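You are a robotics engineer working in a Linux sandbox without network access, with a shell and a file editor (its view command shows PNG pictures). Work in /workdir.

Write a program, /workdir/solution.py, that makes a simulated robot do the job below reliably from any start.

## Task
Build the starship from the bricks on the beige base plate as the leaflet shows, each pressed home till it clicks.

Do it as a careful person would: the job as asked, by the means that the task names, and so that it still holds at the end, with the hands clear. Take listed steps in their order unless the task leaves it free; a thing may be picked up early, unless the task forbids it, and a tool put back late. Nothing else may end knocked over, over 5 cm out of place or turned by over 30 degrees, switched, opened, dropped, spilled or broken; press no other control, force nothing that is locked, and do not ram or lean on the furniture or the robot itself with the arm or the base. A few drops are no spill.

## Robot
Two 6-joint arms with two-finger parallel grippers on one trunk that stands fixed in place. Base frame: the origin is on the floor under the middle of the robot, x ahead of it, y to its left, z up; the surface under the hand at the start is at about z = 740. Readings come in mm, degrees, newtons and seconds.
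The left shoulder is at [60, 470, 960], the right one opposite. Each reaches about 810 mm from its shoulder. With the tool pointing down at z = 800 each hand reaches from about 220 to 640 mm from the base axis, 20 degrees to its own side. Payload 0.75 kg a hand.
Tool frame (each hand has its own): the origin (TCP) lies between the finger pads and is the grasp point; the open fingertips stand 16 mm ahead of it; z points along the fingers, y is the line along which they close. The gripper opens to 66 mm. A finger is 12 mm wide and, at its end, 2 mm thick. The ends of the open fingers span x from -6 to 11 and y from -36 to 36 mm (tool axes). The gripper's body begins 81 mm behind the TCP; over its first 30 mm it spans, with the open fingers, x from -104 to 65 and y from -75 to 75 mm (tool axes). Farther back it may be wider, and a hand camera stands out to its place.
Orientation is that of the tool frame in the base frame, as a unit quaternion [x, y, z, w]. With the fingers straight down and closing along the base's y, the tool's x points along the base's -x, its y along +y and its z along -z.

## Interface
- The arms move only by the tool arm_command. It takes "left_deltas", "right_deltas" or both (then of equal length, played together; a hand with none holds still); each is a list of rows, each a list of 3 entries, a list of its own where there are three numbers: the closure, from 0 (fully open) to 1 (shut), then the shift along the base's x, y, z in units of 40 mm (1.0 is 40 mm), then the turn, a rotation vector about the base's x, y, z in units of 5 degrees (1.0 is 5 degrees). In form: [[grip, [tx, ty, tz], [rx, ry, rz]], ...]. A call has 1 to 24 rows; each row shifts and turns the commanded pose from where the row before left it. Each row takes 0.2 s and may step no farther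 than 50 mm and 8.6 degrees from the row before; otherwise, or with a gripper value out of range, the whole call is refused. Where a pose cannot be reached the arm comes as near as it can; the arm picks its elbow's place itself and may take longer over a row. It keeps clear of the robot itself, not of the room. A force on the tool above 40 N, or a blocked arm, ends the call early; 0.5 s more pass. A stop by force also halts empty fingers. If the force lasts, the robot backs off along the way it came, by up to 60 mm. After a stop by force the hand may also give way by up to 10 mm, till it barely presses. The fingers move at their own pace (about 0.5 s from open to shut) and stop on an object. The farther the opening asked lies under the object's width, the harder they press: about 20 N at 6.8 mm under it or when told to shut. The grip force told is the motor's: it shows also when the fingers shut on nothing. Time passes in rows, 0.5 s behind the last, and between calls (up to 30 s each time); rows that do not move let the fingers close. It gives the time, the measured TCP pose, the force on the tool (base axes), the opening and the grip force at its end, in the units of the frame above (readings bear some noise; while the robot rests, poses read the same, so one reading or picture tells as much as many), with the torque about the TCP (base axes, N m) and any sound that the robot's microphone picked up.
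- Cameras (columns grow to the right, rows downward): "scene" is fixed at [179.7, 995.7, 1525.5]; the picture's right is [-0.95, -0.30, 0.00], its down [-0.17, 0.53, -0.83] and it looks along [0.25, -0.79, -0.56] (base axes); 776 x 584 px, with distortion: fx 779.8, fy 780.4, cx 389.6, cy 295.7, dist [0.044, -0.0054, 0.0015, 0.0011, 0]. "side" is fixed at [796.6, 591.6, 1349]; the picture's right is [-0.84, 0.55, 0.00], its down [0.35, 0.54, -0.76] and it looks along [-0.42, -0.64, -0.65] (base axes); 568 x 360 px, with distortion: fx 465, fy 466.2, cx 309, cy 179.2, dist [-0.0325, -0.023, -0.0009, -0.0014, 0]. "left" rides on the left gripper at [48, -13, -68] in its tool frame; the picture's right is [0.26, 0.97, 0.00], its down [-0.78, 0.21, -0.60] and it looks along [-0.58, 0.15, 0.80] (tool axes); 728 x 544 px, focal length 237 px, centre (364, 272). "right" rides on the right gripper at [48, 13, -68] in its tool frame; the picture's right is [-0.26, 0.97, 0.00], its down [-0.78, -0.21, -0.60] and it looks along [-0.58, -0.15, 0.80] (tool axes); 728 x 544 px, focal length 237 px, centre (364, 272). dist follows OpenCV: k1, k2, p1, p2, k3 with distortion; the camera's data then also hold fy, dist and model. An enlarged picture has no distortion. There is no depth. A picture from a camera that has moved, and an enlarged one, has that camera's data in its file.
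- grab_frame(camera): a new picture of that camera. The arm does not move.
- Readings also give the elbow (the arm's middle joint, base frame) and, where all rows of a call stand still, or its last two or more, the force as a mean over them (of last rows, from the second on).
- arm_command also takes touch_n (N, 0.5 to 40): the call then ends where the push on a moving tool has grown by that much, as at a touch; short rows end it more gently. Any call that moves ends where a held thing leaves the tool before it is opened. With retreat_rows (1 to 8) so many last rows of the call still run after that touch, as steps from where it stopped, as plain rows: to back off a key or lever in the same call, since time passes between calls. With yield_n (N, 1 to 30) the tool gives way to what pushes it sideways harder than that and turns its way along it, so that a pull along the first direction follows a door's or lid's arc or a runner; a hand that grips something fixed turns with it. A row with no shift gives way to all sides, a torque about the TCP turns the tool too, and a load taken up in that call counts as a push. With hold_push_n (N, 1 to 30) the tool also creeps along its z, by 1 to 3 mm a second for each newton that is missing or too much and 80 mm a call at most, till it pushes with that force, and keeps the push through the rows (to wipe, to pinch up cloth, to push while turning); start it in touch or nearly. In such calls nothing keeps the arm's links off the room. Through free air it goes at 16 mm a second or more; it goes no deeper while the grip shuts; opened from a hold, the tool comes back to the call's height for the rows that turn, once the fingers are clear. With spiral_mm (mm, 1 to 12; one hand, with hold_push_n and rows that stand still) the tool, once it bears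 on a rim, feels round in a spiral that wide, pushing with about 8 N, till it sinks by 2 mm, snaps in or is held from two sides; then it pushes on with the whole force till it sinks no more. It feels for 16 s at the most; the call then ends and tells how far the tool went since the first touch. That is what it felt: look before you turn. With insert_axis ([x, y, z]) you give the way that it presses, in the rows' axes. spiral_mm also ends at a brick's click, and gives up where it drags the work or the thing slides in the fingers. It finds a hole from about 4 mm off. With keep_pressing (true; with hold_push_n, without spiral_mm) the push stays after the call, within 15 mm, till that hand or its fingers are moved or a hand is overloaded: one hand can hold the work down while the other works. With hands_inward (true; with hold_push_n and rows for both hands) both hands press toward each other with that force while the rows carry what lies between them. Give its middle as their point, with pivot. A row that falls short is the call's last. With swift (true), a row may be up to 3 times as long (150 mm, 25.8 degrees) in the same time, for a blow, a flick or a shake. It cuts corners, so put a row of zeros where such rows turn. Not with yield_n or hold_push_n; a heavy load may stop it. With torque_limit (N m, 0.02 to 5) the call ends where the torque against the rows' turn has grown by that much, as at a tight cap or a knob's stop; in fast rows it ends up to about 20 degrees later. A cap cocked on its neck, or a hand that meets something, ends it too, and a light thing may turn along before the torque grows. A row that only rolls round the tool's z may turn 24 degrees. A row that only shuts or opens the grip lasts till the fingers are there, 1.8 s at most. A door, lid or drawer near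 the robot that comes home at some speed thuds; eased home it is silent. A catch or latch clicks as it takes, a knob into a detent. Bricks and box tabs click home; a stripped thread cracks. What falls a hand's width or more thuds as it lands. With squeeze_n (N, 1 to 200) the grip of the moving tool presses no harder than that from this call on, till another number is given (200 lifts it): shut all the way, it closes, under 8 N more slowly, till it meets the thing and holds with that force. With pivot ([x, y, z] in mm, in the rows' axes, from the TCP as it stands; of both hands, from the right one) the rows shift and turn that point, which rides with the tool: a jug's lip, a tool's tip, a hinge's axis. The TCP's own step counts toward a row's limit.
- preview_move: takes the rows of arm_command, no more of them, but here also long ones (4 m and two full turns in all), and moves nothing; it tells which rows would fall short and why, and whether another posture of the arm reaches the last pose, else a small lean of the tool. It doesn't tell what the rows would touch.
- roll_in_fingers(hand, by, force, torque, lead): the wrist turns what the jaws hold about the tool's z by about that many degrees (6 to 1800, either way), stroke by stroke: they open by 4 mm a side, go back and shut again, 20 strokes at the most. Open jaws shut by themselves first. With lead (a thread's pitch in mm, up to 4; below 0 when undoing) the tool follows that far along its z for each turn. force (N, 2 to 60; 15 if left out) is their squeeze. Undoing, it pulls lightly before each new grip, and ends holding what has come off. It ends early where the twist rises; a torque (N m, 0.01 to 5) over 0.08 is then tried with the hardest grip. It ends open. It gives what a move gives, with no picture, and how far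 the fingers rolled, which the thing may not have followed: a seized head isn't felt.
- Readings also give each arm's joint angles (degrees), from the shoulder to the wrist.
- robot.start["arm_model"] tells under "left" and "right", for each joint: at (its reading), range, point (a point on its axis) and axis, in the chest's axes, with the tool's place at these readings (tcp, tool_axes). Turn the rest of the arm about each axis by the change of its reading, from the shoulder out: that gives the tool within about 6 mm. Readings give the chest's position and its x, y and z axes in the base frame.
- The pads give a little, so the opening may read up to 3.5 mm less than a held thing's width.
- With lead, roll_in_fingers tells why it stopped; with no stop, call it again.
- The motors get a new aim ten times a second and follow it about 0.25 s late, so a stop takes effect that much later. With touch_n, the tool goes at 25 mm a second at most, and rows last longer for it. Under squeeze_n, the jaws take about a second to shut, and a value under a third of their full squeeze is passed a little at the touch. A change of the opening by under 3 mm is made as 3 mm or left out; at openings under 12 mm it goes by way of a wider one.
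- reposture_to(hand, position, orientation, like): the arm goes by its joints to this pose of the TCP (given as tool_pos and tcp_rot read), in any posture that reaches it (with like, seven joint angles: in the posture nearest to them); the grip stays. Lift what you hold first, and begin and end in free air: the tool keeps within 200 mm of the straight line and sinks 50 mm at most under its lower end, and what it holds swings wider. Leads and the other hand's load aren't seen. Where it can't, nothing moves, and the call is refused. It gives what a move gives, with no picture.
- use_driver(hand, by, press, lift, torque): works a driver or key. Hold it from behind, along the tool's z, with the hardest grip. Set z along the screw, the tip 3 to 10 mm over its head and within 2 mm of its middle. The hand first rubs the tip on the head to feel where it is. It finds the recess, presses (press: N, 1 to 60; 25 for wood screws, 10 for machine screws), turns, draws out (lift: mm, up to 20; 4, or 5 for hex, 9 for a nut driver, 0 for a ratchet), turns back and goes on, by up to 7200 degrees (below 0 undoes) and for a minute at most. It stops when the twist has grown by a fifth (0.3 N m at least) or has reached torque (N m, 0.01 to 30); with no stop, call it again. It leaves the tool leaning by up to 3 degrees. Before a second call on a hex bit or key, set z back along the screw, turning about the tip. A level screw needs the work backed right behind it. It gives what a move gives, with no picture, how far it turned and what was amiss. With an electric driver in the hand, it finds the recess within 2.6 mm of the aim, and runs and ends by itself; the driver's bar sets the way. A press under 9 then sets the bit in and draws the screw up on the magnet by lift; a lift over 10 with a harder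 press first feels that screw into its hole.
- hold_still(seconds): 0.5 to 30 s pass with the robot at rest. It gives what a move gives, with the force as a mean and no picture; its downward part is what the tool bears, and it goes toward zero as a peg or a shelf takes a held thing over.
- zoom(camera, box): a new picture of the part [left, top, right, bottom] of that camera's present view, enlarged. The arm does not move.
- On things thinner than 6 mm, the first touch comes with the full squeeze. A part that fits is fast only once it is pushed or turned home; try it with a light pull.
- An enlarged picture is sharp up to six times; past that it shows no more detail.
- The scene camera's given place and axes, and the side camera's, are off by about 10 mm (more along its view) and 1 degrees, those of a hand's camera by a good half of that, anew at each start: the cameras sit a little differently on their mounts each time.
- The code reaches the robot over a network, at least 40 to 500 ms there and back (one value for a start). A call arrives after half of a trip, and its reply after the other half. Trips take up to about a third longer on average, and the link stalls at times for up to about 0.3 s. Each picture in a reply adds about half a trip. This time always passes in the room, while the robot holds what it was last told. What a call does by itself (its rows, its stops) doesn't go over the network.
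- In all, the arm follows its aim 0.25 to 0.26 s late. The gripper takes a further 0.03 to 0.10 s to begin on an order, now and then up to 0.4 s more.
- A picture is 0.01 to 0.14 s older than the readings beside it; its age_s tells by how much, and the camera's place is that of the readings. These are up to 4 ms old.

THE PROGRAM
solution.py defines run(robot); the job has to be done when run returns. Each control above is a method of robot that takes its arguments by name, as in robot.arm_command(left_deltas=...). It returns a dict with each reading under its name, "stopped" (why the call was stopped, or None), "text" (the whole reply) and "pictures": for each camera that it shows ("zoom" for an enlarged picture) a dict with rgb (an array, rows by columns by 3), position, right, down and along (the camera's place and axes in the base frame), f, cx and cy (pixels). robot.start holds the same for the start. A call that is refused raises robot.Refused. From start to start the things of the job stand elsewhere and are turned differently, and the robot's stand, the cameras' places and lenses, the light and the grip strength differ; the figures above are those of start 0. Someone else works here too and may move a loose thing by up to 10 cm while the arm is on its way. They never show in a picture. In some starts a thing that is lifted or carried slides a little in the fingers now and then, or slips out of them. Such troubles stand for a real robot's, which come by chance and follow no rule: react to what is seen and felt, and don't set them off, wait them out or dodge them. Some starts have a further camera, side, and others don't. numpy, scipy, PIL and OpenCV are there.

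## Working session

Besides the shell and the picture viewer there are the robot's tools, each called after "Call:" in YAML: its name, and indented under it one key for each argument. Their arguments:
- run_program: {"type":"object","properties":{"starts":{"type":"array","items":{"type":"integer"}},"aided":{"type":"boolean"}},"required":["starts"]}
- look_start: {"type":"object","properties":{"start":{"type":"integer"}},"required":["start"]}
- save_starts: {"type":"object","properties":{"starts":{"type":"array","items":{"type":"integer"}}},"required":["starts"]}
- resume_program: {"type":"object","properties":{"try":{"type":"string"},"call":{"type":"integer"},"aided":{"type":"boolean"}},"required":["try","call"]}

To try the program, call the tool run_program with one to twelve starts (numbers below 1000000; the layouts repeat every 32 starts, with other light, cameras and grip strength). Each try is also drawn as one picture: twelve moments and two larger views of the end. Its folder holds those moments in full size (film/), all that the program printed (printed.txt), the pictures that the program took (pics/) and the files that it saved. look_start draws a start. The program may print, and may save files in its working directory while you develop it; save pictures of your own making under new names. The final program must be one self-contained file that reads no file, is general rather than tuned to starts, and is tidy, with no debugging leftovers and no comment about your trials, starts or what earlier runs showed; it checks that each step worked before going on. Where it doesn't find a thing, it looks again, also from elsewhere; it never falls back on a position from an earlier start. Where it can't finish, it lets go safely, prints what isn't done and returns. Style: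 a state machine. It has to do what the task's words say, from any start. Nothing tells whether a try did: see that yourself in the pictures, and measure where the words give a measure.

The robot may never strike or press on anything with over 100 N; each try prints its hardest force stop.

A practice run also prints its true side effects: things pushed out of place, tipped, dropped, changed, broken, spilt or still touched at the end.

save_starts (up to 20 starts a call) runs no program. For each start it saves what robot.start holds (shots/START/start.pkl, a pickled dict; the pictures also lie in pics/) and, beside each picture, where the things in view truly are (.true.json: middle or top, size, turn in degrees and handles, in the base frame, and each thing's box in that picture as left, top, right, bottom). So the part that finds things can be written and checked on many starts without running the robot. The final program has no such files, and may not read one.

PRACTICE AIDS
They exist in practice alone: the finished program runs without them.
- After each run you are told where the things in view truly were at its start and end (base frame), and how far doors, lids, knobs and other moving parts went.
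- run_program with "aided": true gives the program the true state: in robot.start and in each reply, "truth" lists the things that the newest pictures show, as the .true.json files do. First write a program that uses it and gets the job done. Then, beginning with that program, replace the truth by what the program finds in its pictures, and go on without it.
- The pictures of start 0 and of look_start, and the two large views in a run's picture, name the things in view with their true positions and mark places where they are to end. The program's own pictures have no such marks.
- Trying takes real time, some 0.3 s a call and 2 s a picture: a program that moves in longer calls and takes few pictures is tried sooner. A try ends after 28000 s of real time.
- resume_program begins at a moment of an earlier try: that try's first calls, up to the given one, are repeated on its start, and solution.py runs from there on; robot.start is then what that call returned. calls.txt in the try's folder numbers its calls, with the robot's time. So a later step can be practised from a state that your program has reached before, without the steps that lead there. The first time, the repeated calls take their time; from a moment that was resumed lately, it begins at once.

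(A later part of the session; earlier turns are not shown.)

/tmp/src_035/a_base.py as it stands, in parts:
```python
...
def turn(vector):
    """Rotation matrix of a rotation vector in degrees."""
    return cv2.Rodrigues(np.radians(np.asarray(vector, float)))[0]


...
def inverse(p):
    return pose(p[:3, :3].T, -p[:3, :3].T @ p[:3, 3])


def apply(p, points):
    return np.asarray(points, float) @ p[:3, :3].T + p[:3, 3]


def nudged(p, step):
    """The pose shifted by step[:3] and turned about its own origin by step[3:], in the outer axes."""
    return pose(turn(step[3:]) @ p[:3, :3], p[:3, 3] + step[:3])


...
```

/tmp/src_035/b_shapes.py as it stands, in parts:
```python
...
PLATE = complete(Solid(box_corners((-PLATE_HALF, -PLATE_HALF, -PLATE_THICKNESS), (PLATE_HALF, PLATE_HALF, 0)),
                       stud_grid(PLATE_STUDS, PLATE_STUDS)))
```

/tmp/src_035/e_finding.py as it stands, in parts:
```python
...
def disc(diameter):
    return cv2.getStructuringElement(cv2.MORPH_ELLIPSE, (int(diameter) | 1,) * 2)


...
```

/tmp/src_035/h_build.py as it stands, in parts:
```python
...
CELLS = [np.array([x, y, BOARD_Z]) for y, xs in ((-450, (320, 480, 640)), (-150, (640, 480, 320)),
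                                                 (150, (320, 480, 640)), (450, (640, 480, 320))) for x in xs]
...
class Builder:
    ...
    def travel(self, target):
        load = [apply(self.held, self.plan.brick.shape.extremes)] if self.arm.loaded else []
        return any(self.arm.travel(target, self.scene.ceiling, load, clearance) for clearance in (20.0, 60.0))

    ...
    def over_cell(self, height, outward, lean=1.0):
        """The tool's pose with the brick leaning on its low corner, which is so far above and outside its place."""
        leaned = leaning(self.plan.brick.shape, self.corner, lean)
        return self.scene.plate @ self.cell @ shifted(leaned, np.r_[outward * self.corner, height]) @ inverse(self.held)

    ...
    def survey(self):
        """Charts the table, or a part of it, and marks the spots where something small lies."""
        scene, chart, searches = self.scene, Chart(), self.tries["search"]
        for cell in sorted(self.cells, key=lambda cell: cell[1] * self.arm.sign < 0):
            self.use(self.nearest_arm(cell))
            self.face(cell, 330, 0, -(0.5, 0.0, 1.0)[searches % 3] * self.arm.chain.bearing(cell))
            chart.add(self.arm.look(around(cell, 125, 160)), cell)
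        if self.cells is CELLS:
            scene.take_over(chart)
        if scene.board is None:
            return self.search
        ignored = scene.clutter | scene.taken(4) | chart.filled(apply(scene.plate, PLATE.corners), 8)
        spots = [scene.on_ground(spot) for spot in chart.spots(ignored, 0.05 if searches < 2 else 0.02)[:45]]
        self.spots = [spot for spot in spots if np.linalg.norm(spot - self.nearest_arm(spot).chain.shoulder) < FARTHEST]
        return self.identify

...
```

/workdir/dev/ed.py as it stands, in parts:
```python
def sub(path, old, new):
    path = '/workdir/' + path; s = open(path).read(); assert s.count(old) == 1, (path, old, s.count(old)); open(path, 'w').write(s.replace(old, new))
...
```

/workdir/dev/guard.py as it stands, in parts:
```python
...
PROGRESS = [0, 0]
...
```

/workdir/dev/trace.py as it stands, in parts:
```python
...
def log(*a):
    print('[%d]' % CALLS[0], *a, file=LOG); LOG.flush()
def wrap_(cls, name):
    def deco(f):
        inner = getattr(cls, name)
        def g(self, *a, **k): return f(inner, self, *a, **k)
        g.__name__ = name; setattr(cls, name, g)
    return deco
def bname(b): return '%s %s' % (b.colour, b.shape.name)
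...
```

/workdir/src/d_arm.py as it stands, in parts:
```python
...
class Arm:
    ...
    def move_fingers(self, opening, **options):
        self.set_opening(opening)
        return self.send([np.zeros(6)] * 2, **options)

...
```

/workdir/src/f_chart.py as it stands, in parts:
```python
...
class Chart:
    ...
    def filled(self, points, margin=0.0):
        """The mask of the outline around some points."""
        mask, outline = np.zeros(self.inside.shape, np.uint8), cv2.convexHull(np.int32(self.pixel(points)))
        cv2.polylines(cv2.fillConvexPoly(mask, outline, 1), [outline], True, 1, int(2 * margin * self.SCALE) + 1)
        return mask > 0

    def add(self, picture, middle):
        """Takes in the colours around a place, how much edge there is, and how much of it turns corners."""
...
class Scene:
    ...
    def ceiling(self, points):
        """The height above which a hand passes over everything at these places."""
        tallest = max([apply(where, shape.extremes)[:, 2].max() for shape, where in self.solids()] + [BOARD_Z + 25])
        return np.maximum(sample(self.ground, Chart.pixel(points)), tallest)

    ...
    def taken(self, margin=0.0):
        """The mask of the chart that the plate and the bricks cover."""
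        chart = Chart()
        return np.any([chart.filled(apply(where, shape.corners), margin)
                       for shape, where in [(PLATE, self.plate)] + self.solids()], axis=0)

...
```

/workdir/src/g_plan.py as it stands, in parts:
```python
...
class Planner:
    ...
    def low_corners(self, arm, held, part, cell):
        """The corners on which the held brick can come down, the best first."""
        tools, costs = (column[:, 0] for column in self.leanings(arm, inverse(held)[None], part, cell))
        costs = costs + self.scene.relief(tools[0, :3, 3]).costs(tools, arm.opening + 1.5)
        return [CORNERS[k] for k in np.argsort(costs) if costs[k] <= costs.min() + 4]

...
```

```bash
cd /workdir; show(){ awk -F'[][]' -v a=$2 -v b=$3 '$2>=a && $2<=b' runs/$1/log.txt | grep -v "travel miss\|slide meant\|settle\|SURVEY\|IDENTIFY" | cut -c1-175; echo; }; show 035_start92 1078 1104; show 035_start77 162 187; show 035_start77 578 612; show 035_start77 1018 1056
```

```text
[1080]    id 1080 [653. 111. 754.] red 2x2 slope 0.86 [ 0.9 -0.5 -0.5] down [ 0. -0. -1.] 1.6s
[1080] GRASP t=1742 red 2x2 slope for 12 at [653. 111. 754.]: left cost 30.7 tilt 35 heading -30 twist 0 opening 24 corr [ 0.5 -0.2 -0.5]
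[1092]    close 6 13.9 5.6 t=1759.4 width 15.8 axis [-1.  0.  0.]
[1093]    close 200 8.1 26.7 t=1760.6 width 15.8 axis [-1.  0.  0.]
[1094]      STOPPED stopped in row 3 (left hand): the held thing left the tool; the commanded pose is now the measured one
[1094]      text stopped in row 3 (left hand): the held thing left the tool; the commanded pose is now the measured one
[1094] DROPPED t=1762 
[1096] LOST t=1765 
[1097]      resync
[1102]    id 1102 [660. 111. 746.] red 2x2 slope 0.88 [-6.7 -5.9  6.7] down [ 0. -0. -1.] 1.8s
[1102] CHOOSE t=1774 built 17, loose 2 drift [16.8 -9.6  1.7]
[1102] INSPECT t=1774 red 2x2 slope for 12 at [652. 106. 754.]: left cost 31.0 tilt 35 heading -31 twist 0 opening 24
[1104]    id 1104 [652. 106. 754.] red 2x2 slope 0.85 [ 0.9 -0.2 -0.3] down [ 0. -0. -1.] 1.9s
[1104] GRASP t=1780 red 2x2 slope for 12 at [652. 106. 754.]: left cost 31.1 tilt 35 heading -31 twist 0 opening 24 corr [ 0.3 -0.1 -0.3]

[163]    verify   out [-0.11 0.16] h -0.06 rot [1.6 0.1 0.1] mid h -0.21 mis 0.49 b 0.83 pl 0.78 0.77 [0.5 0.3 0.1 0.3] Fz 0.0
[163] ACCEPT t=283 {'click': 1, 'pop': 0}
[163] CHOOSE t=283 built 1, loose 18 drift [ 2.3  2.8 -0.5]
[163] INSPECT t=283 dark grey 2x4 for 2 at [634.  72. 746.]: left cost 59.5 tilt 40 heading -44 twist 45 opening 41
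[167]    id 167 [634.  72. 746.] dark grey 2x4 0.89 [ 0.6 -0.5  0.1] down [0. 0. 1.] 1.4s
[167] GRASP t=293 dark grey 2x4 for 2 at [635.  71. 747.]: left cost 59.7 tilt 40 heading -43 twist 45 opening 41 corr [-0.1  0.1  0.1]
[175]    close 6 32.8 5.7 t=303.4 width 15.8 axis [ 0. -1.  0.]
[176]      STOPPED stopped in row 3 (left hand): the held thing left the tool; the commanded pose is now the measured one
[176]      text stopped in row 3 (left hand): the held thing left the tool; the commanded pose is now the measured one
[177]    hold True 0.43 [-4.8  0.1  1.1 30.   1.7 30.8] y 0.11 w 15.5 0.1
[177] SET_DOWN t=305 
[177]    setting_down 38.9 [387.  25. 777.] tilt -40 heading 59
[178] DROPPED t=307 
[180] LOST t=310 
[181]      resync
[186]    id 186 [633.  72. 746.] dark grey 2x4 0.88 [ 3.1 -3.   1.7] down [ 0. -0.  1.] 1.4s
[186] CHOOSE t=319 built 1, loose 18 drift [ 2.3  2.8 -0.5]
[186] INSPECT t=319 dark grey 2x4 for 2 at [637.  69. 746.]: left cost 53.6 tilt 40 heading -42 twist 29 opening 33

[580]    id 580 [480. 124. 754.] grey 2x6 0.85 [ 0.3 -0.1 -0.1] down [-0.  0. -1.] 1.1s
[580] GRASP t=844 grey 2x6 for 6 at [480. 124. 754.]: left cost 7.5 tilt 0 heading -91 twist 0 opening 24 corr [ 0.  -0.  -0.1]
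[591]    close 6 15.5 6.6 t=857.2 width 15.8 axis [ 0. -1.  0.]
[592]    close 200 14.8 24.3 t=858.2 width 15.8 axis [ 0. -1.  0.]
[594]    hold True 0.73 [-0.5  0.  -0.7 -0.1  0.2 -0. ] y 0.05 w 14.8 24.2
[594]    setting_down 12.6 [382.  15. 770.] tilt 5 heading -105
[594] SET_DOWN t=860 
[594]    setting_down 12.6 [382.  15. 770.] tilt 5 heading -105
[595]      STOPPED stopped in row 6 (left hand): the held thing left the tool; the commanded pose is now the measured one
[595] DROPPED t=863 
[597] LOST t=866 
[598]      resync
[604]    find_plate True [-0.4  0.4  0.5 -0.1  0.1  0. ]
[611]    id 611 [439. -79. 758.] none 4.5s

[1018]    verify   out [-0.08 -0.17] h -0.13 rot [1.8 0.2 0.6] mid h 0.01 mis 0.50 b 0.65 pl 0.75 0.77 [ 0.9 -0.4 -0.   0.2] Fz 0.6
[1018] ACCEPT t=1459 {'click': 1, 'pop': 0}
[1018] CHOOSE t=1459 built 13, loose 6 drift [14.8 -5.9  5.2]
[1018] INSPECT t=1459 black round for 9 at [478. 193. 754.]: left cost 11.6 tilt 0 heading -53 twist 0 opening 24
[1022]    id 1022 [478. 193. 754.] black round 0.69 [-0.3 -0.5 -1.1] down [ 0. -0. -1.] 2.8s
[1022] GRASP t=1468 black round for 9 at [477. 193. 754.]: left cost 11.6 tilt 0 heading -54 twist 0 opening 24 corr [ 0.4 -0.3 -1.1]
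[1031]    close 6 15.5 6.4 t=1481.4 width 15.8 axis [0.9 0.5 0. ]
[1032]    close 200 15.0 24.1 t=1482.4 width 15.8 axis [0.9 0.5 0. ]
[1034]    hold True 0.85 [-0.   0.1  1.8 -0.3  0.8 -0.1] y 0.12 w 15.0 23.8
[1034]    setting_down 13.6 [382.   3. 771.] tilt 5 heading -75
[1034] SET_DOWN t=1484 
[1034]    setting_down 13.6 [382.   3. 771.] tilt 5 heading -75
[1035]      STOPPED stopped in row 15 (left hand): the held thing left the tool; the commanded pose is now the measured one
[1035]      text stopped in row 15 (left hand): the held thing left the tool; the commanded pose is now the measured one
[1035] DROPPED t=1489 
[1037] LOST t=1492 
[1038]      resync
[1043]    find_plate True [ 0.4 -0.4  0.8 -0.1 -0.  -0. ]
[1047]    id 1047 [459. -57. 758.] none 1.3s
[1049]    id 1049 [460. -91. 758.] none 2.5s
[1051]    id 1051 [500. -95. 758.] none 2.4s
[1053]    id 1053 [381.   3. 754.] black round 0.69 [ 0.7  2.  -4.3] down [-0.  0. -1.] 2.7s
[1053] CHOOSE t=1525 built 13, loose 6 drift [15.2 -6.4  5.1]
[1053] INSPECT t=1525 black round for 9 at [381.   4. 754.]: right cost 5.3 tilt 14 heading 81 twist 0 opening 24
[1055]    id 1055 [381.   4. 754.] black round 0.67 [ 0.3  1.6 -2.5] down [ 0.  0. -1.] 2.8s
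[1055] GRASP t=1532 black round for 9 at [380.   4. 754.]: right cost 5.3 tilt 14 heading 81 twist 0 opening 24 corr [ 0.7  1.8 -2.5]
```

```bash
cd /workdir; python3 - <<'E'
import sys; sys.path.insert(0,'dev')
from ed import *
sub('src/h_build.py','''        ignored = scene.clutter | scene.taken(4) | chart.filled(apply(scene.plate, PLATE.corners), 8)
''','''        clutter = cv2.erode(np.uint8(scene.clutter), disc(45 if searches or self.cells is not CELLS else 1)) > 0
        ignored = clutter | scene.taken(4) | chart.filled(apply(scene.plate, PLATE.corners), 8)
''')
E
cat dev/guard.py dev/timing.py build.sh; cat > dev/exp36.py <<'E'


# ---- experiment: bricks are let fall over the plate, and the plate is not where it is believed to be ----
DONE = set(); RNG = [None]
@wrap_(Builder, 'approach')
def _(inner, self):
    sc, arm, n = self.scene, self.arm, len(self.scene.built)
    if RNG[0] is None: RNG[0] = np.random.default_rng(int(abs(sc.board_corners[0, 1]) * 1000)); RNG.append(int(RNG[0].integers(4))); RNG.append(int(RNG[0].integers(1, 16)))
    rng = RNG[0]
    if n % 4 == RNG[1] and n not in DONE:
        DONE.add(n); PROGRESS[1] = arm.reply['time']; TAG[0] = 'approach'
        self.corner = self.planner.low_corners(arm, self.held, self.plan.part, self.cell)[0]
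        T = self.over_cell(26, 2.0); spot = apply(sc.plate, np.r_[rng.uniform(-42, 42, 2), 0])
        T[:2, 3] += (spot - apply(T, self.held[:3, 3]))[:2]
        T[2, 3] += sc.ceiling(T[None, :3, 3])[0] + 22 - apply(T, self.held[:3, 3])[2]
        self.travel(T); log('INJECT drop', bname(self.plan.brick), 'at', apply(inverse(sc.plate) @ arm.tool, self.held[:3, 3]), 'built', n); STATS['inject'] += 1
        arm.loaded = False; arm.move_fingers(28.0); arm.aim_guessed = True
        raise Dropped
    if n == RNG[2] and 'plate' not in DONE:
        DONE.add('plate'); a = rng.uniform(0, 360); step = np.r_[turn(Z * a) @ X * rng.uniform(40, 95), 0, 0, rng.uniform(-20, 20)]
        sc.plate = nudged(sc.plate, step); self.home = nudged(self.home, step); log('INJECT plate', step)
        return self.decide
    return inner(self)
E
sed -i 's/TIME_LIMIT = 3600[.0]*/TIME_LIMIT = 4200.0/' dev/guard.py; ./build.sh dev/snap.py dev/trace.py dev/guard.py dev/timing.py dev/exp36.py; cd dev; python3 smoke.py 2>&1 | tail -5; rm -rf /tmp/src_036; cp -r ../src /tmp/src_036
```

```text
# ---- development only: abort guards ----
TIME_LIMIT = 3600
PROGRESS = [0, 0]
@wrap_(Builder, 'find_plate')
def _(inner, self):
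    r = inner(self)
    if r is None: raise RuntimeError('plate lost')
    return r
@wrap_(Builder, 'again')
def _(inner, self, name, limit):
    t, n = self.arm.reply['time'], len(self.scene.built)
    if n > PROGRESS[0]: PROGRESS[:] = n, t
    if t - PROGRESS[1] > (800 if n else 1100): raise RuntimeError('no progress')
    return inner(self, name, limit)

# ---- development only: real time by kind of call ----
REAL = Counter()
class Timed:
    def __init__(self, robot): self.__dict__['r'] = robot
    def __getattr__(self, name):
        f = getattr(self.r, name)
        if name not in ('zoom', 'arm_command', 'reposture_to', 'hold_still'): return f
        def g(**k):
            t = time.time(); r = f(**k); REAL[name] += time.time() - t; REAL[name + '#'] += 1; return r
        return g
_run = run
def run(robot):
    log('started', time.strftime('%H:%M:%S')); _run(Timed(robot)); log({k: round(v) for k, v in REAL.items()}, 'cpu', round(time.process_time()), time.strftime('%H:%M:%S'))
#!/bin/bash
# usage: build.sh [dev files appended after src]
cd /workdir; cat src/*.py "$@" > solution.py; python3 -m py_compile solution.py && wc -l solution.py
2722 solution.py
[8]      resync
[10]      travel miss [ 119.2  149.6 -126.9   -4.   -12.   -29.2] joints [52. 19. 80. -0. 82. 52.]
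[11]    id 11 [450. 250. 752.] none 0.8s
[11] CHOOSE t=0 built 1, loose 0 drift [0. 0. 0.]
```

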